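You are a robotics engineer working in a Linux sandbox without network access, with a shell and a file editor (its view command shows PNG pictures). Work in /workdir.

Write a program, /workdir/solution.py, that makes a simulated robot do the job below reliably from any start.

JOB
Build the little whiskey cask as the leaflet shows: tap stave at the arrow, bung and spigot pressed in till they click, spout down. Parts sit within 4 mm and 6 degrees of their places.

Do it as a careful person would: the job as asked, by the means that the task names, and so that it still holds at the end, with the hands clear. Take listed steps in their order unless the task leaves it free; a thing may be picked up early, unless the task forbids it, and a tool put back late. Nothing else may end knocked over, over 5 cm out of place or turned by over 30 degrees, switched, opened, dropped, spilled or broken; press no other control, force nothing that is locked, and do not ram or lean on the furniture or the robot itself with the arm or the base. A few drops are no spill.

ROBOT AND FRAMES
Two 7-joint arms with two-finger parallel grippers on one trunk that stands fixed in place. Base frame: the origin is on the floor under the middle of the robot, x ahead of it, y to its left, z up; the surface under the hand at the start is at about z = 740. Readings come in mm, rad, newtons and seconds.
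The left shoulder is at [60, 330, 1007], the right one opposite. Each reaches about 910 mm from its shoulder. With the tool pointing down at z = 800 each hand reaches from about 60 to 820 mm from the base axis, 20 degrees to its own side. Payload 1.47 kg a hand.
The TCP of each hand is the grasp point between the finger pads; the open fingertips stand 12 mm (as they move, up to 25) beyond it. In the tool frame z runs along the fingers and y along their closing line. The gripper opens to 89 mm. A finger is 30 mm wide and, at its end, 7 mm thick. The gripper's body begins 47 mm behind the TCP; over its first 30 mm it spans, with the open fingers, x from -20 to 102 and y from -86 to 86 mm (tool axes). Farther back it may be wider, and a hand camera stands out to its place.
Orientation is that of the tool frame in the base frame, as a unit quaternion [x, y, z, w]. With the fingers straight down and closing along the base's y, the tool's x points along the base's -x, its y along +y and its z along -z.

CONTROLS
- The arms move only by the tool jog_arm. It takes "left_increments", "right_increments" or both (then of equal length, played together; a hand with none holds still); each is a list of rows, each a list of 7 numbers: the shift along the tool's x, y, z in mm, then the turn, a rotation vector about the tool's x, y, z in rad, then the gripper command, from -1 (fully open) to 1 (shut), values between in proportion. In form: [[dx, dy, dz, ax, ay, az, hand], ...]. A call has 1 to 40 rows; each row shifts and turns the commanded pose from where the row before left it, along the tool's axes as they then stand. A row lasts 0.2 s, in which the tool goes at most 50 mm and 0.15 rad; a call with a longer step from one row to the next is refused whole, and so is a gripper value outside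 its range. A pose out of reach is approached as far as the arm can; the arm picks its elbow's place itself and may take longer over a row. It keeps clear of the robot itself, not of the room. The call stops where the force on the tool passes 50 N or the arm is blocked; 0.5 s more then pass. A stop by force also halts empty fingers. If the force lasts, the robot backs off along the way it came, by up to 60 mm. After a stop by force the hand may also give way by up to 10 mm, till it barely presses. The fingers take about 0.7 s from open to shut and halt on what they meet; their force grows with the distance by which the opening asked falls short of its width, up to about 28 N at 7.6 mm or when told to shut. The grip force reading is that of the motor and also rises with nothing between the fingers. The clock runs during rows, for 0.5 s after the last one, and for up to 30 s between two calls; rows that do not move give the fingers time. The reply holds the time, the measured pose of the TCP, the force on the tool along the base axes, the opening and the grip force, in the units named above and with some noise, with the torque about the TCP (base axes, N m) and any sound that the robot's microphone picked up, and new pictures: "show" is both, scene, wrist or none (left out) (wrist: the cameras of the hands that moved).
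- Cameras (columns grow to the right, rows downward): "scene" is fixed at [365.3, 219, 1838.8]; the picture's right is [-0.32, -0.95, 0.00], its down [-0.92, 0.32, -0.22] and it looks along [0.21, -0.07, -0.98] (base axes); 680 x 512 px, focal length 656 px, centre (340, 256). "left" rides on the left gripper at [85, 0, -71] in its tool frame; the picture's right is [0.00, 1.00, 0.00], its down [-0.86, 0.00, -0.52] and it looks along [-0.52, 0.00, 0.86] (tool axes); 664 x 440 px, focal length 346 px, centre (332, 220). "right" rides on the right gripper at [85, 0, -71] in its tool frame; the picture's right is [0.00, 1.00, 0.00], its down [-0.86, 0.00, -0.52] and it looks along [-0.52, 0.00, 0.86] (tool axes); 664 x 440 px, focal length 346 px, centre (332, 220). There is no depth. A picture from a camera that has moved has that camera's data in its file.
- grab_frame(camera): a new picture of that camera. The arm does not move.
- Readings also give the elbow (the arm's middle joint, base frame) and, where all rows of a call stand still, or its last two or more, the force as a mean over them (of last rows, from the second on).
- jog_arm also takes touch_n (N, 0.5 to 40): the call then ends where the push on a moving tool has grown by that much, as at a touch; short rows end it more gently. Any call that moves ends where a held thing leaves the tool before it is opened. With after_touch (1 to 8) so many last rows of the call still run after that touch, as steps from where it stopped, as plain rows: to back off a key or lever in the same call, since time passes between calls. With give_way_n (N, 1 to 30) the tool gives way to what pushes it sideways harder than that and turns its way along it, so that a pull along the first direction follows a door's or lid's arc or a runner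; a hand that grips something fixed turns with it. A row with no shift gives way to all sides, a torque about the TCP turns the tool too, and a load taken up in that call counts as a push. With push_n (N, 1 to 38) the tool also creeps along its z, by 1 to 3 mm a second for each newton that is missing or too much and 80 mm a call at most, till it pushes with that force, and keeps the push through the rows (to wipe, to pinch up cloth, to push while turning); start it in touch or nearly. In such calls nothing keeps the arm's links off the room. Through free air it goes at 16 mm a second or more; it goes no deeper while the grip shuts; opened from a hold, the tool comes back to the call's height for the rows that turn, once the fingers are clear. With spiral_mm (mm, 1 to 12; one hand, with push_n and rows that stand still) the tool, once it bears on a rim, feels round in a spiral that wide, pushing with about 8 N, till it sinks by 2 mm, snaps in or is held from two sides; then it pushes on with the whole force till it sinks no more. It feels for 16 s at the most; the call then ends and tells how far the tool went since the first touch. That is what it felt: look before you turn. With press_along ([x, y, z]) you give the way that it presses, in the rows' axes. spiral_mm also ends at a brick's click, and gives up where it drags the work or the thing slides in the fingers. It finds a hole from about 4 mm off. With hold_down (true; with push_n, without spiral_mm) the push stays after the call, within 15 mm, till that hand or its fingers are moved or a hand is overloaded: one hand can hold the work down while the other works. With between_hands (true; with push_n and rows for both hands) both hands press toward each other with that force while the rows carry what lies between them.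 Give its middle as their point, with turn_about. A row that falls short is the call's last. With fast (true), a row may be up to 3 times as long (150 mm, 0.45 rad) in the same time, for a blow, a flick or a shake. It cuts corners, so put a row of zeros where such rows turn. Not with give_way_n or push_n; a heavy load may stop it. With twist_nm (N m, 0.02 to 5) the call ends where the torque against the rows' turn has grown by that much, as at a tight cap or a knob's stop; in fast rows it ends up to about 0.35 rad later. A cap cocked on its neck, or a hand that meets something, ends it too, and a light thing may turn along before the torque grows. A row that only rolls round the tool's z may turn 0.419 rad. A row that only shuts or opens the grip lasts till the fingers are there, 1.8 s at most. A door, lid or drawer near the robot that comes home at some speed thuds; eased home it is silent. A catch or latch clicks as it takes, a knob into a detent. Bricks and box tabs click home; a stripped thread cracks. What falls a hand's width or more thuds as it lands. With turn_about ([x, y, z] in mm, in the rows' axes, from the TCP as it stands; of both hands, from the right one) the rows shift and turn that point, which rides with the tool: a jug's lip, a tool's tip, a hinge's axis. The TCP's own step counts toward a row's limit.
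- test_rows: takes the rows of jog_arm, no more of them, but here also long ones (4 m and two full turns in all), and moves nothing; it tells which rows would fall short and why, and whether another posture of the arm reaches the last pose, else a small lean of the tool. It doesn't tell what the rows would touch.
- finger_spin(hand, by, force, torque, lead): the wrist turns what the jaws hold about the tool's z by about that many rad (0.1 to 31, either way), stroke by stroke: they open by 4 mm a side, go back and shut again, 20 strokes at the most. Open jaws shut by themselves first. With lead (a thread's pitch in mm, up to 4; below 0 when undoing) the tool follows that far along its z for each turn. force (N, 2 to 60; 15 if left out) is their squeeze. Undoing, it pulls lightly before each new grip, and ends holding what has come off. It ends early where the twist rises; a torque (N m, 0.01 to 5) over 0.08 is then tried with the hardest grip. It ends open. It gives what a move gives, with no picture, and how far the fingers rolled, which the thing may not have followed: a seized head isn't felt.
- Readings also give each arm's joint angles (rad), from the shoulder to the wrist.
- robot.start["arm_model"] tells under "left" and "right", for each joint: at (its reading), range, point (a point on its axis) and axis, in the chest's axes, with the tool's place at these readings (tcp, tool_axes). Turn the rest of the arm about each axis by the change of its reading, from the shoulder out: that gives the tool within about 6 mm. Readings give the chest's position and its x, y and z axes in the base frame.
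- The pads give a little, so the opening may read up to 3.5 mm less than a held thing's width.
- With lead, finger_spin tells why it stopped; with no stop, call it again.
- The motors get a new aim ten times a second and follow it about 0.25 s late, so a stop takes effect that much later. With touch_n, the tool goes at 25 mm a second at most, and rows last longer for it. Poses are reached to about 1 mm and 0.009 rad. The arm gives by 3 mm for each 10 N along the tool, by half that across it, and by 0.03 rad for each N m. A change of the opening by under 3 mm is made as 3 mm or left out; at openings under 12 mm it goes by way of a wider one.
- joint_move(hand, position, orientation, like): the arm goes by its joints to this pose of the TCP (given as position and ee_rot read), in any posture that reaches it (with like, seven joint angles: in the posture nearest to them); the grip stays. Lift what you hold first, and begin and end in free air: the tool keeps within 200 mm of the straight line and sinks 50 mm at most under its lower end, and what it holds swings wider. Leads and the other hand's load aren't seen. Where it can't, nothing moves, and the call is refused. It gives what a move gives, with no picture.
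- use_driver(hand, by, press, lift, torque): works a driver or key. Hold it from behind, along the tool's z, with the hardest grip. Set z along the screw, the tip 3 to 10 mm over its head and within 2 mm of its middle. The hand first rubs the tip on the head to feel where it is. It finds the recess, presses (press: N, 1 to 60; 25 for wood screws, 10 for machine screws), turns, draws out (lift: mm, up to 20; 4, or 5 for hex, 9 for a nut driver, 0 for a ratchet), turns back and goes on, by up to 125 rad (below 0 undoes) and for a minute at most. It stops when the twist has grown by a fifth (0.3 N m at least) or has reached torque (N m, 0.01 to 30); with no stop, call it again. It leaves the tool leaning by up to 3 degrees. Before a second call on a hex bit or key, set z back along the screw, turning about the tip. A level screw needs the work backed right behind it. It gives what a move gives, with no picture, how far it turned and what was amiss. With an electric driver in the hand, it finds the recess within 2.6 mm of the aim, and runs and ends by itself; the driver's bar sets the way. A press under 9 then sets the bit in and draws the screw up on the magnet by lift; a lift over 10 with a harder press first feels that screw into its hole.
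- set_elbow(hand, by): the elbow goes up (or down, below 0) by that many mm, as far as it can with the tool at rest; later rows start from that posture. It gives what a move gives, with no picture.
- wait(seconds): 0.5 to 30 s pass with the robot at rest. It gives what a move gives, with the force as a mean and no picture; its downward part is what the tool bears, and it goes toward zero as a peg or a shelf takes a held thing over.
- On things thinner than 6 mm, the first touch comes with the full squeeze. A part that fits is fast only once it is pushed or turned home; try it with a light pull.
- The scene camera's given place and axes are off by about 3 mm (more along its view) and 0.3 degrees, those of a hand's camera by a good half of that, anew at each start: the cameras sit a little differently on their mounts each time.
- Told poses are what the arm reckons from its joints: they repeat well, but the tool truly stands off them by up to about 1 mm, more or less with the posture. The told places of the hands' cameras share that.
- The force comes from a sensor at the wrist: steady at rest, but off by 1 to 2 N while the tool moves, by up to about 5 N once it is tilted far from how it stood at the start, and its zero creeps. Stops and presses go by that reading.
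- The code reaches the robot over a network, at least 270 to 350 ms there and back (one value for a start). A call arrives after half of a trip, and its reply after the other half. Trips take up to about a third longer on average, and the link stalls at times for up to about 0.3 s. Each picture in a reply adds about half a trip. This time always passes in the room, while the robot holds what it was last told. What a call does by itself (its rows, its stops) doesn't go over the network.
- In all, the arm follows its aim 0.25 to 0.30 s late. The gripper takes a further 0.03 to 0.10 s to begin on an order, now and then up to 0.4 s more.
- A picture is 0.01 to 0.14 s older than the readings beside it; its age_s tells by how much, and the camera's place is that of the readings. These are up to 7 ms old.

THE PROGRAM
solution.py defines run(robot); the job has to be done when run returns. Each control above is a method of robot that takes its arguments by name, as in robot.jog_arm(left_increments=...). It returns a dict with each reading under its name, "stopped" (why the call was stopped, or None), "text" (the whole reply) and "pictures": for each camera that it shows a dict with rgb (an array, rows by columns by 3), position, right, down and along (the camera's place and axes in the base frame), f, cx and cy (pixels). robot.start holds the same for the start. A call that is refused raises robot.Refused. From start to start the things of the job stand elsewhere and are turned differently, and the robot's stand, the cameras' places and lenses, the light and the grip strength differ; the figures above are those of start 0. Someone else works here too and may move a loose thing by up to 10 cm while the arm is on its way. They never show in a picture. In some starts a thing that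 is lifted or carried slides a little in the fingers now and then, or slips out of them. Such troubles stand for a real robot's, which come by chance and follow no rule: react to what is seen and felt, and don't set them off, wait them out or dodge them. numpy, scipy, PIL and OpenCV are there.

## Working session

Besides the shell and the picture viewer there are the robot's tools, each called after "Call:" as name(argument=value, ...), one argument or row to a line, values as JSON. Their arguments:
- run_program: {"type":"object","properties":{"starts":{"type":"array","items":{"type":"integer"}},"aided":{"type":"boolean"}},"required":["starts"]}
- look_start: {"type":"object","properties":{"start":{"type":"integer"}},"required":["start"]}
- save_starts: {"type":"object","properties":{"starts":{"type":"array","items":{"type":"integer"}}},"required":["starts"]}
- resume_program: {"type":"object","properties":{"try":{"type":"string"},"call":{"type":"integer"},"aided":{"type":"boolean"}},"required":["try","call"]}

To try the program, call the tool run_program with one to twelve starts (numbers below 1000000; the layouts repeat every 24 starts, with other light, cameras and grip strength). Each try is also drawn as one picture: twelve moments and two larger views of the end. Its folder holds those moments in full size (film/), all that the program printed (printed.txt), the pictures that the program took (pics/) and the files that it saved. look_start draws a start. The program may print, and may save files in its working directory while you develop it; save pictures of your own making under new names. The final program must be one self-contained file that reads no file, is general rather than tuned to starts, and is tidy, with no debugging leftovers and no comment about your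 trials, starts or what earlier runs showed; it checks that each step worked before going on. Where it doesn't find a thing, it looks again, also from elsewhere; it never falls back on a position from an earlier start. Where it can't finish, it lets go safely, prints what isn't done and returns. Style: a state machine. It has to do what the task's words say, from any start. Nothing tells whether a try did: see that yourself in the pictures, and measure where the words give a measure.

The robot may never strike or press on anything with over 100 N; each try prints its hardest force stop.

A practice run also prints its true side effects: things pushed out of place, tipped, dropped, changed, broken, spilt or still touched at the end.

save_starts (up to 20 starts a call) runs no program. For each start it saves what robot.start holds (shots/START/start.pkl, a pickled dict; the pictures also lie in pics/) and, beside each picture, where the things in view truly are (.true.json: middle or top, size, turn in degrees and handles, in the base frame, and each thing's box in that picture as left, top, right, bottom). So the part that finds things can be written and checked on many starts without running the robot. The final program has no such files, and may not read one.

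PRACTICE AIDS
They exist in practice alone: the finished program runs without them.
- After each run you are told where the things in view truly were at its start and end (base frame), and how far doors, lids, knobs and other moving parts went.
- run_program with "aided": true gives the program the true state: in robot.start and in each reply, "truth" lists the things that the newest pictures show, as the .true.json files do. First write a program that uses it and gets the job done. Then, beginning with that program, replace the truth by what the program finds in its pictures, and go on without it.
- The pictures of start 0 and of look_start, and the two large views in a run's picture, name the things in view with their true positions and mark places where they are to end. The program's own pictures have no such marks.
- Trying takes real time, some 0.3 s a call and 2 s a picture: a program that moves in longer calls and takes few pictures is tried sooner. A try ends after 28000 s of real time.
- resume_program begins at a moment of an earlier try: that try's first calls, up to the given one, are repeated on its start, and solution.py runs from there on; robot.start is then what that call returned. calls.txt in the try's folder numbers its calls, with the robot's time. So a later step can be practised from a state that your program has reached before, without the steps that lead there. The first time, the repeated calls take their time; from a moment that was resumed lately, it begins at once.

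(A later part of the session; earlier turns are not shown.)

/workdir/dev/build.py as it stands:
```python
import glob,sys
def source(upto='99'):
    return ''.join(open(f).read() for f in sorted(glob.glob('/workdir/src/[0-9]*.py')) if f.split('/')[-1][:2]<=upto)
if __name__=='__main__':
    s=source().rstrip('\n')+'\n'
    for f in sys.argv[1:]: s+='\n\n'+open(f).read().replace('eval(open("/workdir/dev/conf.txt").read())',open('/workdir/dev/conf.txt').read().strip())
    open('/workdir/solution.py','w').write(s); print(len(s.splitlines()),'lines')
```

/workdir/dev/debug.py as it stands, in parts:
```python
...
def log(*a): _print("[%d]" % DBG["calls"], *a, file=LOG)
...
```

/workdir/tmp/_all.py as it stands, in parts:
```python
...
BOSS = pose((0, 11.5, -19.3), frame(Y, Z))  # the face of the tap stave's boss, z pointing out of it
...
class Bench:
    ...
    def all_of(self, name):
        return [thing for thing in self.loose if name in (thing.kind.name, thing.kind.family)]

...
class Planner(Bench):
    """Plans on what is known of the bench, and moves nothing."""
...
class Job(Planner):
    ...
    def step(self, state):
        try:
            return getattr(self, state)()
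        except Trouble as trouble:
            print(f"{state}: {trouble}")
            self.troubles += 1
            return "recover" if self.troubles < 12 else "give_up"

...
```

```bash
cd /workdir; cat > dev/exp.py <<'EOF'
def exp(job, robot, real, state):
    state = job.step("survey")
    if state != "choose": return state
    def force(thing, keep):
        ways, at_hand, seats = Planner.ways_down, Planner.at_hand, Planner.seats
        Planner.ways_down = lambda self, arm, th: [w for w in ways(self, arm, th) if keep(w[1][-1])]
        Planner.at_hand = lambda *a: False; Planner.seats = lambda *a: []
        plan = functools.partial(job.plan_any_grasp, job.left, thing, False)
        action = plan(); st = "choose"
        log("PRINT EXP", thing.kind.name, action and action.cost)
        if action is not None:
            job.hand, job.thing, job.plan, job.action = job.left, thing, plan, action
            st = "approach"
            while st in ("approach", "take", "set_down", "recover"):
                log("STATE", st); st = job.step(st)
        Planner.ways_down, Planner.at_hand, Planner.seats = ways, at_hand, seats
        return st
    for thing in job.all_of("spigot"): force(thing, lambda t: True)
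    for thing in job.all_of("tap stave"): force(thing, lambda t: (t @ BOSS)[2, 2] < -0.5)
    for thing in job.all_of("tap stave") + job.all_of("spigot"): job.loose.remove(thing)
    for thing in job.all_of("stave"): thing.plain = False
    job.troubles = 0
    log("PRINT EXP done")
    return "survey"
EOF
echo 'dict(exp=True)' > dev/conf.txt; python3 dev/build.py dev/debug.py; cp -r src tmp/src_028
```

```text
2948 lines
```

Call:
run_program(
  starts=[456,457,458,459,462,463,464,468],
  aided=true,
)

```text
start 456: the program ran to its end; ended at 1550 s after 893 calls; force stops 0; side effects: none; picture: runs/028_start456/film.png
truly, at the start (base frame, mm): cask stand middle [510.0, 125.0, 761.0], turned -91.0 degrees; tap stave middle [543.0, 460.0, 808.0], turned -101.0 degrees; oak stave middle [531.0, 389.0, 808.0], turned -100.0 degrees; oak stave middle [509.0, 321.0, 808.0], turned -100.0 degrees; oak stave middle [688.0, 483.0, 749.0], turned -100.0 degrees; oak stave middle [593.0, 482.0, 754.0], turned 163.0 degrees; oak stave middle [541.0, 308.0, 799.0], turned -119.0 degrees; oak stave middle [900.0, 414.0, 748.0], turned -165.0 degrees; oak stave middle [809.0, 397.0, 748.0], turned 172.0 degrees; iron hoop middle [528.0, -62.0, 746.0], turned 90.0 degrees; copper hoop middle [708.0, -58.0, 746.0], turned -86.0 degrees; brass hoop middle [516.0, -211.0, 746.0], turned 112.0 degrees; cask head middle [774.0, -217.0, 754.0], turned 81.0 degrees; bung middle [763.0, 63.0, 752.0], turned 91.0 degrees; brass spigot middle [677.0, 107.0, 773.0], turned -86.0 degrees; finial middle [570.0, -355.0, 759.0], turned -90.0 degrees
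truly, at the end (base frame, mm): cask stand middle [510.0, 125.0, 761.0], turned -91.0 degrees; tap stave middle [470.0, 127.0, 826.0], turned -92.0 degrees; oak stave middle [560.0, 160.0, 826.0], turned 133.0 degrees; oak stave middle [558.0, 88.0, 826.0], turned 44.0 degrees; oak stave middle [525.0, 176.0, 826.0], turned 178.0 degrees; oak stave middle [488.0, 163.0, 826.0], turned -136.0 degrees; iron hoop middle [523.0, 125.0, 840.0], turned 79.0 degrees; copper hoop middle [523.0, 125.0, 860.0], turned -126.0 degrees; brass hoop middle [523.0, 125.0, 881.0], turned 124.0 degrees; cask head middle [523.0, 125.0, 896.0], turned 47.0 degrees; bung middle [523.0, 125.0, 910.0], turned 166.0 degrees; brass spigot middle [454.0, 127.0, 806.0], turned -92.0 degrees; finial middle [570.0, -425.0, 759.0], turned -90.0 degrees; finial middle [570.0, -355.0, 759.0], turned -90.0 degrees; spreader disc middle [570.0, -495.0, 753.0], turned -90.0 degrees; plain pillar middle [645.0, -495.0, 798.0], turned -90.0 degrees
The cask is built.
END done built 14 calls 893

start 457: the program ran to its end; ended at 1832 s after 1009 calls; force stops 0; side effects: none; picture: runs/028_start457/film.png
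truly, at the start (base frame, mm): cask stand middle [592.0, 60.0, 761.0], turned -90.0 degrees; tap stave middle [566.0, 357.0, 808.0], turned -90.0 degrees; oak stave middle [400.0, 252.0, 748.0], turned 122.0 degrees; oak stave middle [534.0, 193.0, 749.0], turned 0.0 degrees; oak stave middle [590.0, 432.0, 748.0], turned -151.0 degrees; oak stave middle [670.0, 298.0, 768.0], turned 82.0 degrees; oak stave middle [618.0, 220.0, 808.0], turned 33.0 degrees; oak stave middle [710.0, 451.0, 748.0], turned 106.0 degrees; oak stave middle [691.0, 382.0, 755.0], turned -172.0 degrees; iron hoop middle [414.0, -52.0, 746.0], turned -78.0 degrees; copper hoop middle [724.0, -100.0, 746.0], turned -84.0 degrees; brass hoop middle [423.0, -285.0, 746.0], turned -151.0 degrees; cask head middle [826.0, -271.0, 754.0], turned 114.0 degrees; bung middle [761.0, 13.0, 762.0], turned -84.0 degrees; brass spigot middle [757.0, 66.0, 773.0], turned -84.0 degrees; finial middle [570.0, -405.0, 759.0], turned -90.0 degrees
truly, at the end (base frame, mm): cask stand middle [593.0, 60.0, 761.0], turned -90.0 degrees; tap stave middle [553.0, 61.0, 827.0], turned -90.0 degrees; oak stave middle [643.0, 96.0, 826.0], turned 135.0 degrees; oak stave middle [607.0, 112.0, 826.0], turned 179.0 degrees; oak stave middle [570.0, 23.0, 826.0], turned -45.0 degrees; oak stave middle [571.0, 98.0, 826.0], turned -136.0 degrees; iron hoop middle [605.0, 61.0, 840.0], turned -64.0 degrees; copper hoop middle [606.0, 60.0, 860.0], turned -85.0 degrees; brass hoop middle [606.0, 60.0, 881.0], turned -124.0 degrees; cask head middle [606.0, 60.0, 896.0], turned 76.0 degrees; bung middle [606.0, 60.0, 910.0], turned -133.0 degrees; brass spigot middle [537.0, 61.0, 807.0], turned -90.0 degrees;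 finial middle [570.0, -405.0, 759.0], turned -90.0 degrees; finial middle [570.0, -475.0, 759.0], turned -90.0 degrees; spreader disc middle [570.0, -545.0, 753.0], turned -90.0 degrees; plain pillar middle [645.0, -545.0, 798.0], turned -90.0 degrees
take: the fingers met something on the way to the oak stave
take: the copper hoop slipped out of the right hand
choose: no spigot can be taken
choose: no spigot can be taken
The cask is built.
END done built 14 calls 1008

start 458: the program ran to its end; ended at 1624 s after 910 calls; force stops 1, the hardest at 50 N; side effects: none; picture: runs/028_start458/film.png
truly, at the start (base frame, mm): cask stand middle [572.0, 73.0, 761.0], turned 97.0 degrees; tap stave middle [566.0, 357.0, 808.0], turned -90.0 degrees; oak stave middle [607.0, 320.0, 808.0], turned -117.0 degrees; oak stave middle [663.0, 241.0, 769.0], turned -90.0 degrees; oak stave middle [647.0, 455.0, 748.0], turned 69.0 degrees; oak stave middle [760.0, 280.0, 765.0], turned 73.0 degrees; oak stave middle [713.0, 201.0, 754.0], turned -46.0 degrees; oak stave middle [873.0, 311.0, 802.0], turned 46.0 degrees; oak stave middle [815.0, 320.0, 749.0], turned -31.0 degrees; iron hoop middle [551.0, -111.0, 746.0], turned -90.0 degrees; copper hoop middle [729.0, -108.0, 746.0], turned -99.0 degrees; brass hoop middle [487.0, -268.0, 746.0], turned 56.0 degrees; cask head middle [722.0, -270.0, 754.0], turned 122.0 degrees; bung middle [804.0, 13.0, 752.0], turned -164.0 degrees; brass spigot middle [726.0, 81.0, 773.0], turned -91.0 degrees; finial middle [570.0, -405.0, 759.0], turned -90.0 degrees
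truly, at the end (base frame, mm): cask stand middle [572.0, 73.0, 761.0], turned 97.0 degrees; oak stave middle [591.0, 112.0, 826.0], turned 141.0 degrees; oak stave middle [508.0, 68.0, 826.0], turned -84.0 degrees; oak stave middle [520.0, 105.0, 826.0], turned -129.0 degrees; oak stave middle [527.0, 31.0, 826.0], turned -38.0 degrees; oak stave middle [554.0, 123.0, 826.0], turned -174.0 degrees; iron hoop middle [559.0, 72.0, 840.0], turned -162.0 degrees; copper hoop middle [559.0, 71.0, 860.0], turned -115.0 degrees; brass hoop middle [559.0, 71.0, 881.0], turned -160.0 degrees; cask head middle [558.0, 70.0, 896.0], turned -162.0 degrees; bung middle [558.0, 70.0, 911.0], turned 43.0 degrees; brass spigot middle [627.0, 80.0, 806.0], turned 97.0 degrees; finial middle [570.0, -405.0, 759.0], turned -90.0 degrees; finial middle [570.0, -475.0, 759.0], turned -90.0 degrees; spreader disc middle [570.0, -545.0, 753.0], turned -90.0 degrees; plain pillar middle [645.0, -545.0, 798.0], turned -90.0 degrees
The cask is built.
END done built 14 calls 905

start 459: the program ran to its end; ended at 1369 s after 838 calls; force stops 0; side effects: none; picture: runs/028_start459/film.png
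truly, at the start (base frame, mm): cask stand middle [611.0, 64.0, 761.0], turned -90.0 degrees; tap stave middle [566.0, 357.0, 808.0], turned -90.0 degrees; oak stave middle [568.0, 285.0, 808.0], turned -90.0 degrees; oak stave middle [376.0, 179.0, 748.0], turned -1.0 degrees; oak stave middle [623.0, 440.0, 748.0], turned 122.0 degrees; oak stave middle [786.0, 401.0, 750.0], turned 84.0 degrees; oak stave middle [631.0, 152.0, 773.0], turned 14.0 degrees; oak stave middle [823.0, 342.0, 802.0], turned 28.0 degrees; oak stave middle [767.0, 320.0, 750.0], turned -3.0 degrees; iron hoop middle [554.0, -119.0, 746.0], turned -88.0 degrees; copper hoop middle [740.0, -100.0, 746.0], turned -90.0 degrees; brass hoop middle [482.0, -282.0, 746.0], turned -54.0 degrees; cask head middle [739.0, -251.0, 754.0], turned 116.0 degrees; bung middle [768.0, -3.0, 752.0], turned -54.0 degrees; brass spigot middle [766.0, 113.0, 773.0], turned -102.0 degrees; stave holder middle [650.0, 285.0, 750.0], turned -90.0 degrees
truly, at the end (base frame, mm): cask stand middle [611.0, 64.0, 761.0], turned -90.0 degrees; tap stave middle [571.0, 64.0, 826.0], turned -91.0 degrees; oak stave middle [661.0, 100.0, 826.0], turned 134.0 degrees; oak stave middle [626.0, 116.0, 826.0], turned 179.0 degrees; oak stave middle [588.0, 27.0, 826.0], turned -45.0 degrees; oak stave middle [660.0, 27.0, 826.0], turned 45.0 degrees; oak stave middle [588.0, 101.0, 826.0], turned -135.0 degrees; iron hoop middle [624.0, 64.0, 840.0], turned -44.0 degrees; copper hoop middle [624.0, 63.0, 860.0], turned -97.0 degrees; brass hoop middle [624.0, 63.0, 881.0], turned -2.0 degrees; cask head middle [623.0, 62.0, 896.0], turned 114.0 degrees; bung middle [623.0, 62.0, 910.0], turned 151.0 degrees;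 brass spigot middle [555.0, 64.0, 806.0], turned -91.0 degrees; finial middle [570.0, -405.0, 759.0], turned -90.0 degrees; finial middle [570.0, -475.0, 759.0], turned -90.0 degrees; spreader disc middle [570.0, -545.0, 753.0], turned -90.0 degrees
The cask is built.
END done built 14 calls 834

start 462: the program ran to its end; ended at 1536 s after 876 calls; force stops 0; side effects: none; picture: runs/028_start462/film.png
truly, at the start (base frame, mm): cask stand middle [592.0, 53.0, 761.0], turned -89.0 degrees; tap stave middle [599.0, 341.0, 808.0], turned -86.0 degrees; oak stave middle [419.0, 192.0, 748.0], turned -74.0 degrees; oak stave middle [610.0, 197.0, 808.0], turned -86.0 degrees; oak stave middle [652.0, 347.0, 808.0], turned -110.0 degrees; oak stave middle [646.0, 253.0, 754.0], turned 180.0 degrees; oak stave middle [748.0, 118.0, 748.0], turned 80.0 degrees; oak stave middle [656.0, 462.0, 748.0], turned 79.0 degrees; oak stave middle [730.0, 302.0, 754.0], turned -174.0 degrees; iron hoop middle [586.0, -129.0, 746.0], turned -96.0 degrees; copper hoop middle [740.0, -100.0, 746.0], turned -90.0 degrees; brass hoop middle [447.0, -256.0, 746.0], turned -179.0 degrees; cask head middle [824.0, -268.0, 754.0], turned -140.0 degrees; bung middle [728.0, -28.0, 751.0], turned -85.0 degrees; brass spigot middle [741.0, 69.0, 773.0], turned -90.0 degrees; stave holder middle [687.0, 275.0, 750.0], turned -86.0 degrees
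truly, at the end (base frame, mm): cask stand middle [593.0, 53.0, 761.0], turned -89.0 degrees; tap stave middle [552.0, 52.0, 826.0], turned -89.0 degrees; oak stave middle [606.0, 105.0, 826.0], turned -179.0 degrees; oak stave middle [642.0, 90.0, 826.0], turned 135.0 degrees; oak stave middle [569.0, 90.0, 826.0], turned -134.0 degrees; iron hoop middle [605.0, 53.0, 840.0], turned -90.0 degrees; copper hoop middle [605.0, 53.0, 860.0], turned -142.0 degrees; brass hoop middle [605.0, 53.0, 881.0], turned 128.0 degrees; cask head middle [605.0, 52.0, 896.0], turned -151.0 degrees; bung middle [605.0, 52.0, 911.0], turned -20.0 degrees; brass spigot middle [536.0, 52.0, 806.0], turned -89.0 degrees; finial middle [570.0, -405.0, 759.0], turned -90.0 degrees; finial middle [570.0, -475.0, 759.0], turned -90.0 degrees; spreader disc middle [570.0, -545.0, 753.0], turned -90.0 degrees; plain pillar middle [645.0, -545.0, 798.0], turned -90.0 degrees; rosemary basket middle [645.0, -475.0, 766.0], turned -90.0 degrees
take: the oak stave isn't between the fingers as it should be
The cask is built.
END done built 14 calls 876

start 463: the program ran to its end; ended at 2926 s after 1598 calls; force stops 1, the hardest at 50 N; side effects: none; picture: runs/028_start463/film.png
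truly, at the start (base frame, mm): cask stand middle [549.0, 60.0, 761.0], turned 90.0 degrees; tap stave middle [463.0, 362.0, 808.0], turned -74.0 degrees; oak stave middle [428.0, 312.0, 748.0], turned 171.0 degrees; oak stave middle [480.0, 199.0, 749.0], turned 33.0 degrees; oak stave middle [545.0, 437.0, 749.0], turned -88.0 degrees; oak stave middle [460.0, 313.0, 766.0], turned -69.0 degrees; oak stave middle [622.0, 253.0, 763.0], turned 111.0 degrees; oak stave middle [769.0, 440.0, 748.0], turned -28.0 degrees; oak stave middle [759.0, 295.0, 748.0], turned 156.0 degrees; iron hoop middle [524.0, -102.0, 746.0], turned -102.0 degrees; copper hoop middle [740.0, -100.0, 746.0], turned -90.0 degrees; brass hoop middle [554.0, -282.0, 746.0], turned -154.0 degrees; cask head middle [791.0, -297.0, 754.0], turned -5.0 degrees; bung middle [675.0, 12.0, 752.0], turned 150.0 degrees; brass spigot middle [764.0, 122.0, 773.0], turned -98.0 degrees; stave holder middle [572.0, 316.0, 750.0], turned -74.0 degrees
truly, at the end (base frame, mm): cask stand middle [549.0, 60.0, 761.0], turned 90.0 degrees; oak stave middle [485.0, 61.0, 826.0], turned -90.0 degrees; oak stave middle [536.0, 112.0, 826.0], turned -179.0 degrees; oak stave middle [572.0, 98.0, 826.0], turned 137.0 degrees; oak stave middle [500.0, 97.0, 826.0], turned -135.0 degrees; oak stave middle [538.0, 9.0, 826.0], turned 0.0 degrees; oak stave middle [501.0, 24.0, 826.0], turned -45.0 degrees; iron hoop middle [537.0, 61.0, 840.0], turned -50.0 degrees; copper hoop middle [537.0, 61.0, 860.0], turned -105.0 degrees; brass hoop middle [537.0, 61.0, 881.0], turned -69.0 degrees; cask head middle [535.0, 60.0, 896.0], turned 107.0 degrees; bung middle [535.0, 61.0, 910.0], turned 147.0 degrees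; brass spigot middle [605.0, 63.0, 806.0], turned 91.0 degrees; finial middle [570.0, -405.0, 759.0], turned -90.0 degrees; finial middle [570.0, -475.0, 759.0], turned -90.0 degrees; spreader disc middle [570.0, -545.0, 753.0], turned -90.0 degrees
set_stave: no clear way for the right arm
set_stave: no clear way for the right arm
set_stave: no clear way for the right arm
take: the tap stave slipped out of the left hand
choose: no tap stave can be taken
take: the oak stave slipped out of the left hand
approach: the oak stave isn't where it was
approach: joint_move was refused: it found no way there; nothing moved
take: the oak stave isn't between the fingers as it should be
set_stave: the stand has moved
set_down: the oak stave slipped out of the left hand
set_stave: the stave met something on its way down
set_stave: the stave met something on its way down
set_stave: the stave met something on its way down
take: the copper hoop slipped out of the right hand
set_down: the stand has moved
set_spigot: joint_move was refused: it found no way there; nothing moved
set_spigot: joint_move was refused: it found no way there; nothing moved
set_spigot: joint_move was refused: it found no way there; nothing moved
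set_spigot: joint_move was refused: it found no way there; nothing moved
The cask is built.
END done built 14 calls 1571

start 464: the program ran to its end; ended at 1546 s after 849 calls; force stops 0; side effects: none; picture: runs/028_start464/film.png
truly, at the start (base frame, mm): cask stand middle [602.0, 12.0, 761.0], turned -95.0 degrees; tap stave middle [566.0, 307.0, 808.0], turned -90.0 degrees; oak stave middle [432.0, 144.0, 748.0], turned -14.0 degrees; oak stave middle [509.0, -16.0, 759.0], turned -125.0 degrees; oak stave middle [625.0, 307.0, 808.0], turned 46.0 degrees; oak stave middle [648.0, 235.0, 808.0], turned -90.0 degrees; oak stave middle [744.0, 159.0, 754.0], turned -71.0 degrees; oak stave middle [693.0, 362.0, 750.0], turned 3.0 degrees; oak stave middle [834.0, 248.0, 748.0], turned 71.0 degrees; iron hoop middle [555.0, -162.0, 746.0], turned -104.0 degrees; copper hoop middle [740.0, -150.0, 746.0], turned -90.0 degrees; brass hoop middle [565.0, -327.0, 746.0], turned -117.0 degrees; cask head middle [761.0, -303.0, 754.0], turned -35.0 degrees; bung middle [752.0, -33.0, 752.0], turned 22.0 degrees; brass spigot middle [761.0, 77.0, 773.0], turned -92.0 degrees; finial middle [570.0, -455.0, 759.0], turned -90.0 degrees
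truly, at the end (base frame, mm): cask stand middle [602.0, 12.0, 761.0], turned -95.0 degrees; tap stave middle [562.0, 15.0, 826.0], turned -95.0 degrees; oak stave middle [621.0, 62.0, 826.0], turned 174.0 degrees; oak stave middle [655.0, 43.0, 826.0], turned 129.0 degrees; oak stave middle [583.0, 51.0, 826.0], turned -140.0 degrees; iron hoop middle [615.0, 11.0, 840.0], turned -165.0 degrees; copper hoop middle [615.0, 11.0, 860.0], turned -132.0 degrees; brass hoop middle [615.0, 11.0, 881.0], turned -59.0 degrees; cask head middle [614.0, 10.0, 896.0], turned -79.0 degrees; bung middle [614.0, 10.0, 910.0], turned -140.0 degrees; brass spigot middle [546.0, 16.0, 806.0], turned -95.0 degrees; finial middle [570.0, -455.0, 759.0], turned -90.0 degrees; finial middle [570.0, -525.0, 759.0], turned -90.0 degrees; spreader disc middle [570.0, -595.0, 753.0], turned -90.0 degrees; sealing ring middle [645.0, -455.0, 752.0], turned -90.0 degrees; rosemary basket middle [645.0, -525.0, 766.0], turned -90.0 degrees
The cask is built.
END done built 14 calls 848

start 468: the program ran to its end; ended at 1856 s after 1043 calls; force stops 0; side effects: none; picture: runs/028_start468/film.png
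truly, at the start (base frame, mm): cask stand middle [592.0, 60.0, 761.0], turned -90.0 degrees; tap stave middle [566.0, 357.0, 808.0], turned -90.0 degrees; oak stave middle [429.0, 243.0, 748.0], turned -158.0 degrees; oak stave middle [531.0, 171.0, 749.0], turned 58.0 degrees; oak stave middle [497.0, 413.0, 748.0], turned 90.0 degrees; oak stave middle [615.0, 304.0, 754.0], turned -178.0 degrees; oak stave middle [648.0, 213.0, 808.0], turned -90.0 degrees; oak stave middle [693.0, 292.0, 754.0], turned -4.0 degrees; oak stave middle [738.0, 174.0, 753.0], turned -6.0 degrees; iron hoop middle [405.0, 4.0, 746.0], turned -23.0 degrees; copper hoop middle [697.0, -91.0, 746.0], turned -90.0 degrees; brass hoop middle [608.0, -286.0, 746.0], turned 91.0 degrees; cask head middle [781.0, -271.0, 754.0], turned -118.0 degrees; bung middle [740.0, -16.0, 757.0], turned 148.0 degrees; brass spigot middle [759.0, 69.0, 773.0], turned -78.0 degrees; stave holder middle [650.0, 285.0, 750.0], turned -90.0 degrees
truly, at the end (base frame, mm): cask stand middle [593.0, 60.0, 761.0], turned -90.0 degrees; tap stave middle [552.0, 60.0, 826.0], turned -90.0 degrees; oak stave middle [606.0, 8.0, 826.0], turned 1.0 degrees; oak stave middle [570.0, 98.0, 826.0], turned -136.0 degrees; oak stave middle [570.0, 22.0, 826.0], turned -44.0 degrees; oak stave middle [607.0, 112.0, 826.0], turned 179.0 degrees; oak stave middle [642.0, 97.0, 826.0], turned 134.0 degrees; iron hoop middle [605.0, 60.0, 840.0], turned 8.0 degrees; copper hoop middle [605.0, 60.0, 860.0], turned -135.0 degrees; brass hoop middle [605.0, 60.0, 881.0], turned 161.0 degrees; cask head middle [605.0, 59.0, 896.0], turned 163.0 degrees; bung middle [605.0, 59.0, 910.0], turned -172.0 degrees; brass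 spigot middle [537.0, 60.0, 806.0], turned -90.0 degrees; finial middle [570.0, -405.0, 759.0], turned -90.0 degrees; finial middle [570.0, -475.0, 759.0], turned -90.0 degrees; spreader disc middle [570.0, -545.0, 753.0], turned -90.0 degrees
set_stave: the oak stave slipped out of the left hand
take: the head isn't between the fingers as it should be
take: the head slipped out of the right hand
The cask is built.
END done built 14 calls 1039
```

```bash
cd /workdir; echo 'dict()' > dev/conf.txt; for s in 456 457 458 459 462 463 464 468; do echo "== $s"; grep -E "EXP|STOP (?!touch)|TAKE left (tap|spigot)|TAKE right (tap|spigot)|missing" runs/028_start$s/log.txt | cut -c1-135 | head -14; done
```

```text
== 456
[23] missing [] strays 0
[36] missing [] strays 0
[36] PRINT EXP spigot 11.95222621570408
[41] TAKE left spigot [676. 107. 774.] tilt 1 cost 11.6 final 0 width 21.8 open 37.8 at [-15.4  20.2  31.1] way [ 0.   -0.53 -0.85] dow
[69] PRINT EXP tap stave None
[69] PRINT EXP done
[94] missing [] strays 0
[98] TAKE left tap stave [542. 459. 808.] tilt 0 cost 1.8 final 1 width 11.5 open 27.5 at [ 0.  -2.7 60.4] way [ 0.  0. -1.] down 0
[801] TAKE left spigot [376. 259. 748.] tilt 85 cost 6.0 final 0 width 21.8 open 37.8 at [-15.4  20.2  31.1] way [ 0.   -0.53 -0.85] do
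[834] TAKE left spigot [539. 428. 768.] tilt 10 cost 2.0 final 1 width 15.6 open 31.6 at [-21.9   0.   20.5] way [ 0.14  0.   -0.99] do
== 457
[24] missing ['iron hoop'] strays 0
[38] missing [] strays 0
[38] PRINT EXP spigot 12.444343252597694
[44] TAKE left spigot [758.  64. 774.] tilt 1 cost 12.2 final 0 width 21.8 open 37.8 at [-15.4  20.2  31.1] way [ 0.   -0.53 -0.85] dow
[71] PRINT EXP tap stave None
[71] PRINT EXP done
[96] missing [] strays 0
[100] TAKE left tap stave [568. 356. 808.] tilt 0 cost 1.7 final 1 width 11.5 open 27.5 at [ 0.  -2.7 60.4] way [ 0.  0. -1.] down 0
[329] missing [] strays 0
[712] missing [] strays 0
[863] TAKE left spigot [357. 338. 749.] tilt 83 cost 6.2 final 0 width 21.8 open 37.8 at [-15.4  20.2  31.1] way [ 0.   -0.53 -0.85] do
[917] missing [] strays 0
[940] missing [] strays 0
[944] TAKE left spigot [574. 326. 768.] tilt 9 cost 2.1 final 1 width 15.6 open 31.6 at [-24.9   0.   21.9] way [ 0.28  0.   -0.96] dow
== 458
[23] missing [] strays 0
[36] missing [] strays 0
[36] PRINT EXP spigot 11.95100442491778
[41] TAKE left spigot [727.  83. 773.] tilt 1 cost 11.6 final 0 width 21.8 open 37.8 at [-15.4  20.2  31.1] way [ 0.   -0.53 -0.85] dow
[67] PRINT EXP tap stave None
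[67] PRINT EXP done
[92] missing [] strays 0
[96] TAKE left tap stave [567. 358. 807.] tilt 0 cost 2.0 final 1 width 11.5 open 27.5 at [ 0.  -2.7 60.4] way [ 0.  0. -1.] down 0
[791] TAKE left spigot [416. 259. 749.] tilt 85 cost 11.6 final 0 width 44.4 open 60.4 at [-4.8 17.3 -0. ] way [ 0. -1.  0.] down 5
[821] TAKE left spigot [417. 263. 748.] tilt 90 cost 6.3 final 0 width 21.8 open 37.8 at [-15.4  20.2  31.1] way [ 0.   -0.53 -0.85] do
[852] TAKE left spigot [737.  40. 768.] tilt 1 cost 3.3 final 1 width 15.6 open 31.6 at [-22.1   0.   22. ] way [ 0.14  0.   -0.99] dow
== 459
[24] missing [] strays 0
[38] missing [] strays 0
[38] PRINT EXP spigot None
[38] PRINT EXP tap stave None
[38] PRINT EXP done
[61] missing [] strays 0
[97] TAKE left tap stave [566. 357. 808.] tilt 0 cost 1.7 final 1 width 11.5 open 27.5 at [ 0.  -2.7 60.4] way [ 0.  0. -1.] down 0
[746] TAKE left spigot [765. 112. 774.] tilt 1 cost 4.1 final 0 width 15.6 open 31.6 at [-21.9   0.   20.5] way [ 0.14  0.   -0.99] dow
[778] TAKE left spigot [571. 387. 767.] tilt 13 cost 2.0 final 1 width 15.6 open 31.6 at [-24.9   0.   21.9] way [ 0.28  0.   -0.96] do
== 462
[24] missing [] strays 0
[38] missing [] strays 0
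[38] PRINT EXP spigot 12.116955510955902
[43] TAKE left spigot [741.  67. 774.] tilt 0 cost 11.8 final 0 width 21.8 open 37.8 at [-15.4  20.2  31.1] way [ 0.   -0.53 -0.85] dow
[71] PRINT EXP tap stave None
[71] PRINT EXP done
[96] missing [] strays 0
[100] TAKE left tap stave [599. 339. 808.] tilt 0 cost 1.7 final 1 width 11.5 open 27.5 at [ 0.  -2.7 60.4] way [ 0.  0. -1.] down 0
[525] missing [] strays 0
[787] TAKE left spigot [397. 277. 749.] tilt 86 cost 6.9 final 0 width 21.8 open 37.8 at [-15.4  21.8  30.3] way [ 0.   -0.64 -0.77] do
[819] TAKE left spigot [601. 375. 760.] tilt 56 cost 2.5 final 1 width 15.6 open 31.6 at [-27.4   0.   22.8] way [ 0.41  0.   -0.91] do
== 463
[24] missing ['oak stave'] strays 2984
[37] missing ['oak stave'] strays 3362
[45] missing ['oak stave'] strays 8254
[45] PRINT EXP spigot None
[45] PRINT EXP done
[69] missing [] strays 0
[73] TAKE left tap stave [464. 364. 807.] tilt 9 cost 1.9 final 1 width 11.5 open 27.5 at [ 0.  -2.7 60.4] way [ 0.  0. -1.] down 9
[124] TAKE left tap stave [340. 279. 803.] tilt 0 cost 1.8 final 1 width 11.5 open 27.5 at [ 0.  -2.7 60.4] way [ 0.  0. -1.] down 0
[157] missing ['oak stave'] strays 2941
[162] missing ['oak stave'] strays 4433
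[187] missing [] strays 0
[193] TAKE left tap stave [300. 387. 751.] tilt 90 cost 5.4 final 0 width 43.3 open 59.3 at [ 0.  15.9 28.1] way [ 0.   -0.5  -0.87] do
[235] TAKE left tap stave [342. 279. 803.] tilt 0 cost 7.7 final 1 width 11.5 open 27.5 at [ 0.  -2.7 60.4] way [ 0.  0. -1.] down 0
[334] missing [] strays 0
== 464
[23] missing [] strays 0
[36] missing [] strays 0
[36] PRINT EXP spigot 12.29198553093098
[42] TAKE left spigot [760.  76. 774.] tilt 1 cost 12.1 final 0 width 21.8 open 37.8 at [-15.4  20.2  31.1] way [ 0.   -0.53 -0.85] dow
[69] PRINT EXP tap stave None
[69] PRINT EXP done
[94] missing [] strays 0
[98] TAKE left tap stave [565. 306. 809.] tilt 0 cost 1.7 final 1 width 11.5 open 27.5 at [ 0.  -2.7 60.4] way [ 0.  0. -1.] down 0
[756] TAKE left spigot [396. 279. 749.] tilt 85 cost 5.9 final 0 width 21.8 open 37.8 at [-15.4  18.2  32.2] way [ 0.   -0.41 -0.91] do
[792] TAKE left spigot [569. 273. 769.] tilt 10 cost 2.1 final 1 width 15.6 open 31.6 at [-24.9   0.   21.9] way [ 0.28  0.   -0.96] do
== 468
[24] missing [] strays 0
[38] missing [] strays 0
[38] PRINT EXP spigot 12.418641443993838
[44] TAKE left spigot [759.  69. 774.] tilt 1 cost 12.2 final 0 width 21.8 open 37.8 at [-15.4  20.2  31.1] way [ 0.   -0.53 -0.85] dow
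[71] PRINT EXP tap stave None
[71] PRINT EXP done
[96] missing [] strays 0
[100] TAKE left tap stave [567. 356. 808.] tilt 0 cost 1.7 final 1 width 11.5 open 27.5 at [ 0.  -2.7 60.4] way [ 0.  0. -1.] down 0
[588] missing [] strays 0
[778] missing [] strays 0
[814] missing [] strays 0
[943] TAKE left spigot [337. 258. 749.] tilt 85 cost 6.5 final 0 width 21.8 open 37.8 at [-15.4  18.2  32.2] way [ 0.   -0.41 -0.91] do
[978] TAKE left spigot [572. 326. 768.] tilt 9 cost 2.1 final 1 width 15.6 open 31.6 at [-24.9   0.   21.9] way [ 0.28  0.   -0.96] dowgrep: warning: ? at start of expression
grep: warning: ? at start of expression
grep: warning: ? at start of expression
grep: warning: ? at start of expression
grep: warning: ? at start of expression
grep: warning: ? at start of expression
grep: warning: ? at start of expression
grep: warning: ? at start of expression
```

```bash
cd /workdir; cat tmp/lg.sh; grep -n "STOP" runs/028_start458/log.txt runs/028_start463/log.txt | grep -v "STOP touch" | cut -c1-220; grep "PRINT" runs/028_start463/log.txt | cut -c1-120
```

```text
# lg.sh RUN FROM TO [all]
f=/workdir/runs/$1/log.txt
awk -v a=$2 -v b=$3 -v all=$4 '{n=substr($1,2,length($1)-2)+0} n>=a && n<=b && (all!="" || $0 !~ /^\[[0-9]*\]    [lr] j/ || $0 ~ /STOP [^t]/) && $0 !~ /STATE (approach|take|choose)/' $f | sed 's/  */ /g; s/\[ /[/g; s/ \]/]/g' | cut -c1-${W:-170}
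runs/028_start458/log.txt:299:[223]    l jog_ 4  [553.9 119.2 886. ] w 11.6 F [0.  0.4 0.3] t 445.2 STOP it sank and bears again, or is held from two sides; the comm the left tool went since the first touch=[-1.0, -0.9, 
runs/028_start458/log.txt:935:[785]    l jog_ 1  [560.9  74.6 949.2] w 0.0 F [-1.1  1.   0.9] t 1410.2 STOP the force on the tool passed its limit at 50 N (the readings heard=snap stops so far=1, the hardest at 50 N
runs/028_start463/log.txt:206:[131]    l jog_ 2  [344.1 280.5 938.2] w 0.0 F [ 0.5 -0.1  0.2] t 282.3 STOP the held thing left the tool; the commanded pose is now the 
runs/028_start463/log.txt:436:[308]    l jog_ 2  [494.3 440.2 849.1] w 0.9 F [-0.1 -1.   0.2] t 636.0 STOP the held thing left the tool; the commanded pose is now the 
runs/028_start463/log.txt:622:[457]    l jog_ 4  [572.6  93.7 891.7] w 11.2 F [0.2 0.  0.1] t 955.8 STOP it sank and bears again, or is held from two sides; the comm the left tool went since the first touch=[-0.4, -1.1, 
runs/028_start463/log.txt:905:[687]    l jog_ 4  [491.3  60.9 892.2] w 11.2 F [ 0.4 -0.1  0.5] t 1442.3 STOP it sank and bears again, or is held from two sides; the comm the left tool went since the first touch=[1.0, -0.
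runs/028_start463/log.txt:1044:[814]    l join 0  [386.3 252.2 928.9] w 0.0 F [ 0.6 -0.6  0.5] t 1730.6 STOP the held thing left the tool; the commanded pose is now the 
runs/028_start463/log.txt:1381:[1112]    r jog_ 2  [687.  -85.6 841.7] w 0.0 F [ 0.3 -0.3 -0.3] t 2204.4 STOP the held thing left the tool; the commanded pose is now the 
runs/028_start463/log.txt:1600:[1294]    l jog_ 4  [523.8  69.8 938.5] w 23.5 F [-0.1  0.9  0.8] t 2477.3 STOP it sank and bears again, or is held from two sides; the comm the left tool went since the first touch=[-0.8, 
runs/028_start463/log.txt:1632:[1324]    l jog_ 1  [540.1  62.7 949.3] w 0.0 F [0.7 1.6 0.9] t 2516.3 STOP the force on the tool passed its limit at 50 N (the readings heard=snap stops so far=1, the hardest at 50 N
[45] PRINT EXP spigot None
[45] PRINT EXP done
[87] PRINT set_stave: no clear way for the right arm
[94] PRINT set_stave: no clear way for the right arm
[102] PRINT set_stave: no clear way for the right arm
[131] PRINT take: the tap stave slipped out of the left hand
[162] PRINT choose: no tap stave can be taken
[308] PRINT take: the oak stave slipped out of the left hand
[365] PRINT seek oak stave
[376] PRINT approach: the oak stave isn't where it was
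[499] PRINT approach: joint_move was refused: it found no way there; nothing moved
[603] PRINT take: the oak stave isn't between the fingers as it should be
[747] PRINT set_stave: the stand has moved
[814] PRINT set_down: the oak stave slipped out of the left hand
[1001] PRINT set_stave: the stave met something on its way down
[1010] PRINT set_stave: the stave met something on its way down
[1019] PRINT set_stave: the stave met something on its way down
[1112] PRINT take: the copper hoop slipped out of the right hand
[1253] PRINT set_down: the stand has moved
[1362] PRINT set_spigot: joint_move was refused: it found no way there; nothing moved
[1382] PRINT set_spigot: joint_move was refused: it found no way there; nothing moved
[1402] PRINT set_spigot: joint_move was refused: it found no way there; nothing moved
[1451] PRINT set_spigot: joint_move was refused: it found no way there; nothing moved
[1571] PRINT The cask is built.
```

```bash
cd /workdir; cat src/50_move.py | sed -n 1,285p
```

```text
# ---------------------------------------------------------------- moving an arm

class Trouble(Exception):
    """A step didn't work out; the job goes on by looking again."""


class Arm:
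    """One arm: its readings, its camera, what it holds, and its moves."""

    def __init__(self, robot, side, reading):
        self.robot, self.side, self.reading = robot, side, reading
        self.chain = Chain(side, reading)
        self.camera = inv(self.tool) @ camera_pose(reading["pictures"][side])
        self.mount = np.eye(4)  # the camera's true pose in its told frame
        self.post = None  # the same, trued up on the stand, for as long as the arm stays still to watch
        self.aim, self.landings = self.tool, 2  # the commanded pose, and how many free moves bear it out
        self.trail = []  # the poses that lead back into free air
        self.opening = WIDE
        self.held = None  # a Thing with its pose in the tool's frame
        self.held_width = 0.0
        self.clicked = False
        self.failures = []  # tool poses at which taking hold went wrong
        self.other = None

    @property
    def tool(self):
        return pose(self.reading[self.side + "_position"], Rotation.from_quat(self.reading[self.side + "_ee_rot"]).as_matrix())

    @property
    def q(self):
        return np.array(self.reading[self.side + "_joint angles"], float)

    @property
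    def width(self):
        return float(np.clip(self.reading[self.side + "_width"], 0, WIDE))

    @property
    def force(self):
        return np.array(self.reading[self.side + "_force"], float)

    @property
    def holds(self):
        return self.held is not None and self.width > 0.45 * self.held_width - 1

    @property
    def busy(self):
        """Whether the hand holds something or is down among the things, so that it can't make way."""
        return bool(self.held or self.trail)

    @property
    def load(self):
        """What it holds, in the base frame."""
        return Thing(self.held.kind, self.tool @ self.held.pose, self.held.score)

    def boxes(self):
        return np.concatenate([finger_boxes(self.width), body_boxes(self.width)])

    def shuns(self, t):
        """What it costs to try again much as before."""
        return 3.0 * sum(np.dot(apart(t, failed), (1, 60)) < 25 for failed in self.failures)

    def crowded(self, postures):
        """Whether the other arm is in the way of the postures."""
        (mine, radii), (theirs, more) = self.chain.balls(np.array(postures), True), self.other.chain.balls(self.other.q, True)
        return (norm(mine[..., None, :] - theirs) - radii[:, None] - more).min() < 15

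    def call(self, control, **arguments):
        try:
            reply = getattr(self.robot, control)(**arguments)
        except self.robot.Refused as refusal:
            raise Trouble(f"{control} was refused: {refusal}")
        self.reading.update({name: value for name, value in reply.items() if name != "pictures"})
        if any(sound in str(reply.get("heard")) for sound in ("click", "snap")):
            self.clicked = self.other.clicked = True
        self.post = None
        return reply

    def check_hold(self):
        if self.held is not None and not self.holds:
            raise Trouble(f"the {self.held.kind.name} slipped out of the {self.side} hand")

    def snap(self):
        """A new view from the hand's camera, with both hands and the other arm screened off."""
        picture = self.robot.grab_frame(camera=self.side)["pictures"][self.side]
        tool = camera_pose(picture) @ inv(self.camera)
        self.reading[self.side + "_position"] = tool[:3, 3]
        self.reading[self.side + "_ee_rot"] = Rotation.from_matrix(tool[:3, :3]).as_quat()
        centres, radii = self.other.chain.balls(self.other.q)
        cubes = centres[:, None] + 0.8 * radii[:, None, None] * np.array([[-1], [1]])
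        screens = [apply(self.tool, box_quads(self.boxes()[:11])), box_quads(cubes), apply(self.other.tool, box_quads(self.other.boxes()))]
        return View(picture, self.mount if self.post is None else self.post, screens)

    def jog(self, poses, **options):
        """Plays the poses as rows; gives the reason of a stop, or None."""
        grip = float(np.clip(1 - 2 * self.opening / WIDE, -1, 1))
        for first in range(0, len(poses), 40):
            some = poses[first:first + 40]
            steps = [inv(a) @ b for a, b in zip([self.aim] + some, some)]
            rows = [[*step[:3, 3].tolist(), *Rotation.from_matrix(step[:3, :3]).as_rotvec().tolist(), grip] for step in steps]
            stopped = self.call("jog_arm", **{self.side + "_increments": rows}, **options)["stopped"]
            # Each move lands a little off at random, so the commanded pose is reckoned and only eased toward the reading.
            astray = stopped or "push_n" in options or apart(self.tool, some[-1])[0] > 3
            self.landings = 0 if astray else self.landings + 1
            self.aim = nudged(some[-1], offset(some[-1], self.tool) * max(0.3, 1 / (self.landings + 1)))
            self.check_hold()
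            if stopped:
                return stopped
        return None

    def move(self, goal, stride=40.0, exact=False):
        """Straight to the goal through free air."""
        self.trail.append(self.tool)
        stopped = self.jog(line(self.aim, goal, stride))
        for _ in range(2 * exact):
            if not stopped and 0.9 < np.dot(apart(self.tool, goal), (1, 100)) < 15:
                stopped = self.jog([goal])
        if stopped or np.dot(apart(self.tool, goal), (1, 100)) > 15:
            self.aim = self.tool
            raise Trouble(f"the {self.side} hand didn't get there: {stopped or 'out of reach'}")

    def feel(self, goal, touch=5.0, stride=3.0):
        """Slowly toward the goal till something pushes back; gives how much of the way is left."""
        start = self.tool
        self.trail.append(start)
        self.jog(line(self.aim, goal, stride, 0.03), touch_n=touch)
        return float((goal - self.tool)[:3, 3] @ unit((goal - start)[:3, 3]))

    def press(self, way, force, poses=None, **options):
        """Plays the poses, or stands still, while pushing along a direction with so many newtons."""
        self.jog(poses or [self.aim] * 4, push_n=force, press_along=(way @ self.aim[:3, :3]).tolist(), **options)

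    def shove(self, way, most):
        """Pushes ever harder along a direction, by so many mm at the most, and gives way to what pushes it aside."""
        start, rest = self.tool, self.force
        self.trail.append(start)
        for _ in range(32):
            felt = self.force - rest
            if self.clicked or -felt @ way > 42 or (self.tool - start)[:3, 3] @ way > most:
                break
            if self.jog([shifted(self.aim, 2 * way + np.clip(0.3 * (felt - way * (felt @ way)), -1.5, 1.5))]):
                break
        for _ in range(8):
            if norm(self.force - rest) > 3.5:
                self.jog([shifted(self.aim, 0.35 * (self.force - rest))])
        self.aim = self.tool

    def grip(self, opening):
        self.opening = float(np.clip(opening, 0, WIDE))
        self.jog([self.aim])

    def retreat(self):
        """Back the way it came, into free air."""
        way, self.trail = [self.aim] + self.trail[::-1], []
        stopped = self.jog([t for a, b in zip(way, way[1:]) for t in line(a, b, 12)])
        if len(way) > 1 and not stopped and apart(self.tool, way[-1])[0] > 4:  # the arm's give under a push took up some of the way
            self.jog(line(self.aim, way[-1], 12))

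    def glides(self, room, goal):
        """The posture in which a straight move to the goal ends, if that move is clear."""
        q, path = self.q, [self.q]
        for t in line(self.tool, goal, 20, 0.1):
            q = self.chain.follow(q, t)
            if q is None or np.abs(q - path[-1]).max() > 0.25:
                return None
            path.append(q)
        return q if self.clear(room, path) else None

    def clear(self, room, path):
        """Whether a row of postures keeps its distance, which may be small only near its ends."""
        width = max(self.width, self.opening)
        first, last = (room.whole(self.chain, q, width, self.held) for q in (path[0], path[-1]))
        return all(room.whole(self.chain, path[k], width, self.held) > min(18, first - 1 + 3 * k, last - 1 + 3 * (len(path) - 1 - k))
                   for k in sorted(range(len(path)), key=lambda k: (k % 4, abs(2 * k - len(path)))))

    def sweep(self, a, b):
        """Postures on the joints' straight way from a to b."""
        count = int(np.abs(b - a) @ (700, 700, 450, 550, 300, 380, 130) / 45) + 3
        return np.linspace(a, b, count)

    def raised(self, q, by):
        t = self.chain.tool(q)
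        inward = unit((self.chain.shoulder - t[:3, 3]) * (1, 1, 0)) * 0.4 * by * (q[3] < 1.3)
        for step in line(t, shifted(t, by * Z + inward), 25):
            q = self.chain.follow(q, step) if q is not None else None
        return q

    def route(self, room, goal):
        """Postures to pass through on a clear way to the goal posture, or None."""
        start, random = self.q, np.random.default_rng(0)
        ends = [[q for q in (end, self.raised(end, 70), self.raised(end, 150)) if q is not None] for end in (start, goal)]
        middle = (ends[0][-1] + ends[1][-1]) / 2
        vias = [middle * (1, 1, 0.5, 1, 0.5, 1, 1) - (0, lift, 0, 0, 0, 0, 0) + random.normal(size=7) * spread
                for lift, spread in [(0.25, 0), (0.5, 0), (0.8, 0)] + [(0.4, 0.35)] * 30]
        vias = [q for q in vias if self.chain.leeway(q) > 0.2]
        known = {}

        def passable(a, b):
            key = a.tobytes() + b.tobytes()
            if key not in known:
                known[key] = a is b or self.clear(room, self.sweep(a, b))
            return known[key]

        for via in [None] + vias:
            if via is not None and room.whole(self.chain, via, self.opening, self.held) < 20:
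                continue
            for a, b in itertools.product(*ends):
                way = [start, a] + ([] if via is None else [via]) + [b, goal]
                if all(passable(*leg) for leg in zip(way, way[1:])):
                    return [q for before, q in zip(way, way[1:]) if q is not before]
        return None

    def swing(self, goal, halvings=4):
        """By the joints to a posture; in halves where the tool would stray far from the straight line, or finds no way."""
        t, path = self.chain.tool(goal), self.chain.links(np.linspace(self.q, goal, 13))[3]
        try:
            if norm(path - np.linspace(path[0], path[-1], 13)).max() > 150 or path[:, 2].min() < path[[0, -1], 2].min() - 35:
                raise Trouble(f"the {self.side} hand would swing too wide")
            stopped = self.call("joint_move", hand=self.side, position=t[:3, 3].tolist(),
                                orientation=Rotation.from_matrix(t[:3, :3]).as_quat().tolist(), like=goal.tolist())["stopped"]
        except Trouble:
            if not halvings:
                raise
            self.swing((self.q + goal) / 2, halvings - 1)
            return self.swing(goal, halvings - 1)
        self.aim, self.landings = (self.tool, 0) if stopped else (nudged(t, offset(t, self.tool) / 2), 1)
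        self.check_hold()
        if stopped:
            raise Trouble(f"the {self.side} arm was stopped: {stopped}")

    def travel(self, room, goal):
        """To a posture, or one much like it, clear of the room; gives whether there was a way."""
        t, self.trail = self.chain.tool(goal), []
        glide = self.glides(room, t) if apart(self.tool, t)[1] < 1.2 else None
        if glide is not None and np.abs(glide - goal).max() < 0.45:
            self.move(t)
            self.trail = []
            if np.abs(self.q - goal).max() < 0.7:
                return True
        way = self.route(room, goal)
        if way is None:
            self.escape(room)
            way = self.route(room, goal)
        for q in way or []:
            self.swing(q)
        return way is not None

    def escape(self, room):
        """The short straight move that wins most distance from what is round the hand."""
        width, back = max(self.width, self.opening), -self.tool[:3, 2]
        inward = unit((self.chain.shoulder - self.tool[:3, 3]) * (1, 1, 0))
        best, most = None, -np.inf
        for way, by in itertools.product((back, Z, unit(Z + inward), inward), (30, 60, 100)):
            path, goal = [self.q], shifted(self.tool, by * way)
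            for t in line(self.tool, goal, 10):
                path.append(None if path[-1] is None else self.chain.follow(path[-1], t))
            if path[-1] is not None:
                gaps = [room.whole(self.chain, q, width, self.held) for q in path]
                if min(gaps) > min(gaps[0] - 1.5, 6) and min(gaps) + gaps[-1] + by / 100 > most:
                    best, most = goal, min(gaps) + gaps[-1] + by / 100
        if best is not None:
            self.move(best, stride=15)
            self.trail = []

    def posture(self, room, t, onward=(), near=0.15):
        """The handiest clear posture for a tool pose from which the onward poses can be reached, and its cost."""
        if self.chain.slack(np.array([t, *onward])).min() < 1:
            return None, np.inf
        postures, costs = self.chain.postures(t)
        if not len(postures):
            return None, np.inf
        costs = costs + near * np.abs(postures - self.q).max(1)
        k = np.argsort(costs)[:60]
        gaps = room.arm(self.chain, postures[k])
        costs = costs[k] + np.clip(30 - gaps, 0, None) / 15 + 1e3 * (gaps < 8)
        for j in np.argsort(costs)[:9:4]:
            q = postures[k[j]] if costs[j] < 1e3 else None
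            for a, b in zip([t, *onward], onward):
                for step in line(a, b, 30):
                    q = self.chain.follow(q, step) if q is not None else None
                if q is not None and room.arm(self.chain, q) < 8:
                    q = None
            if q is not None:
                return postures[k[j]], costs[j]
        return None, np.inf
```

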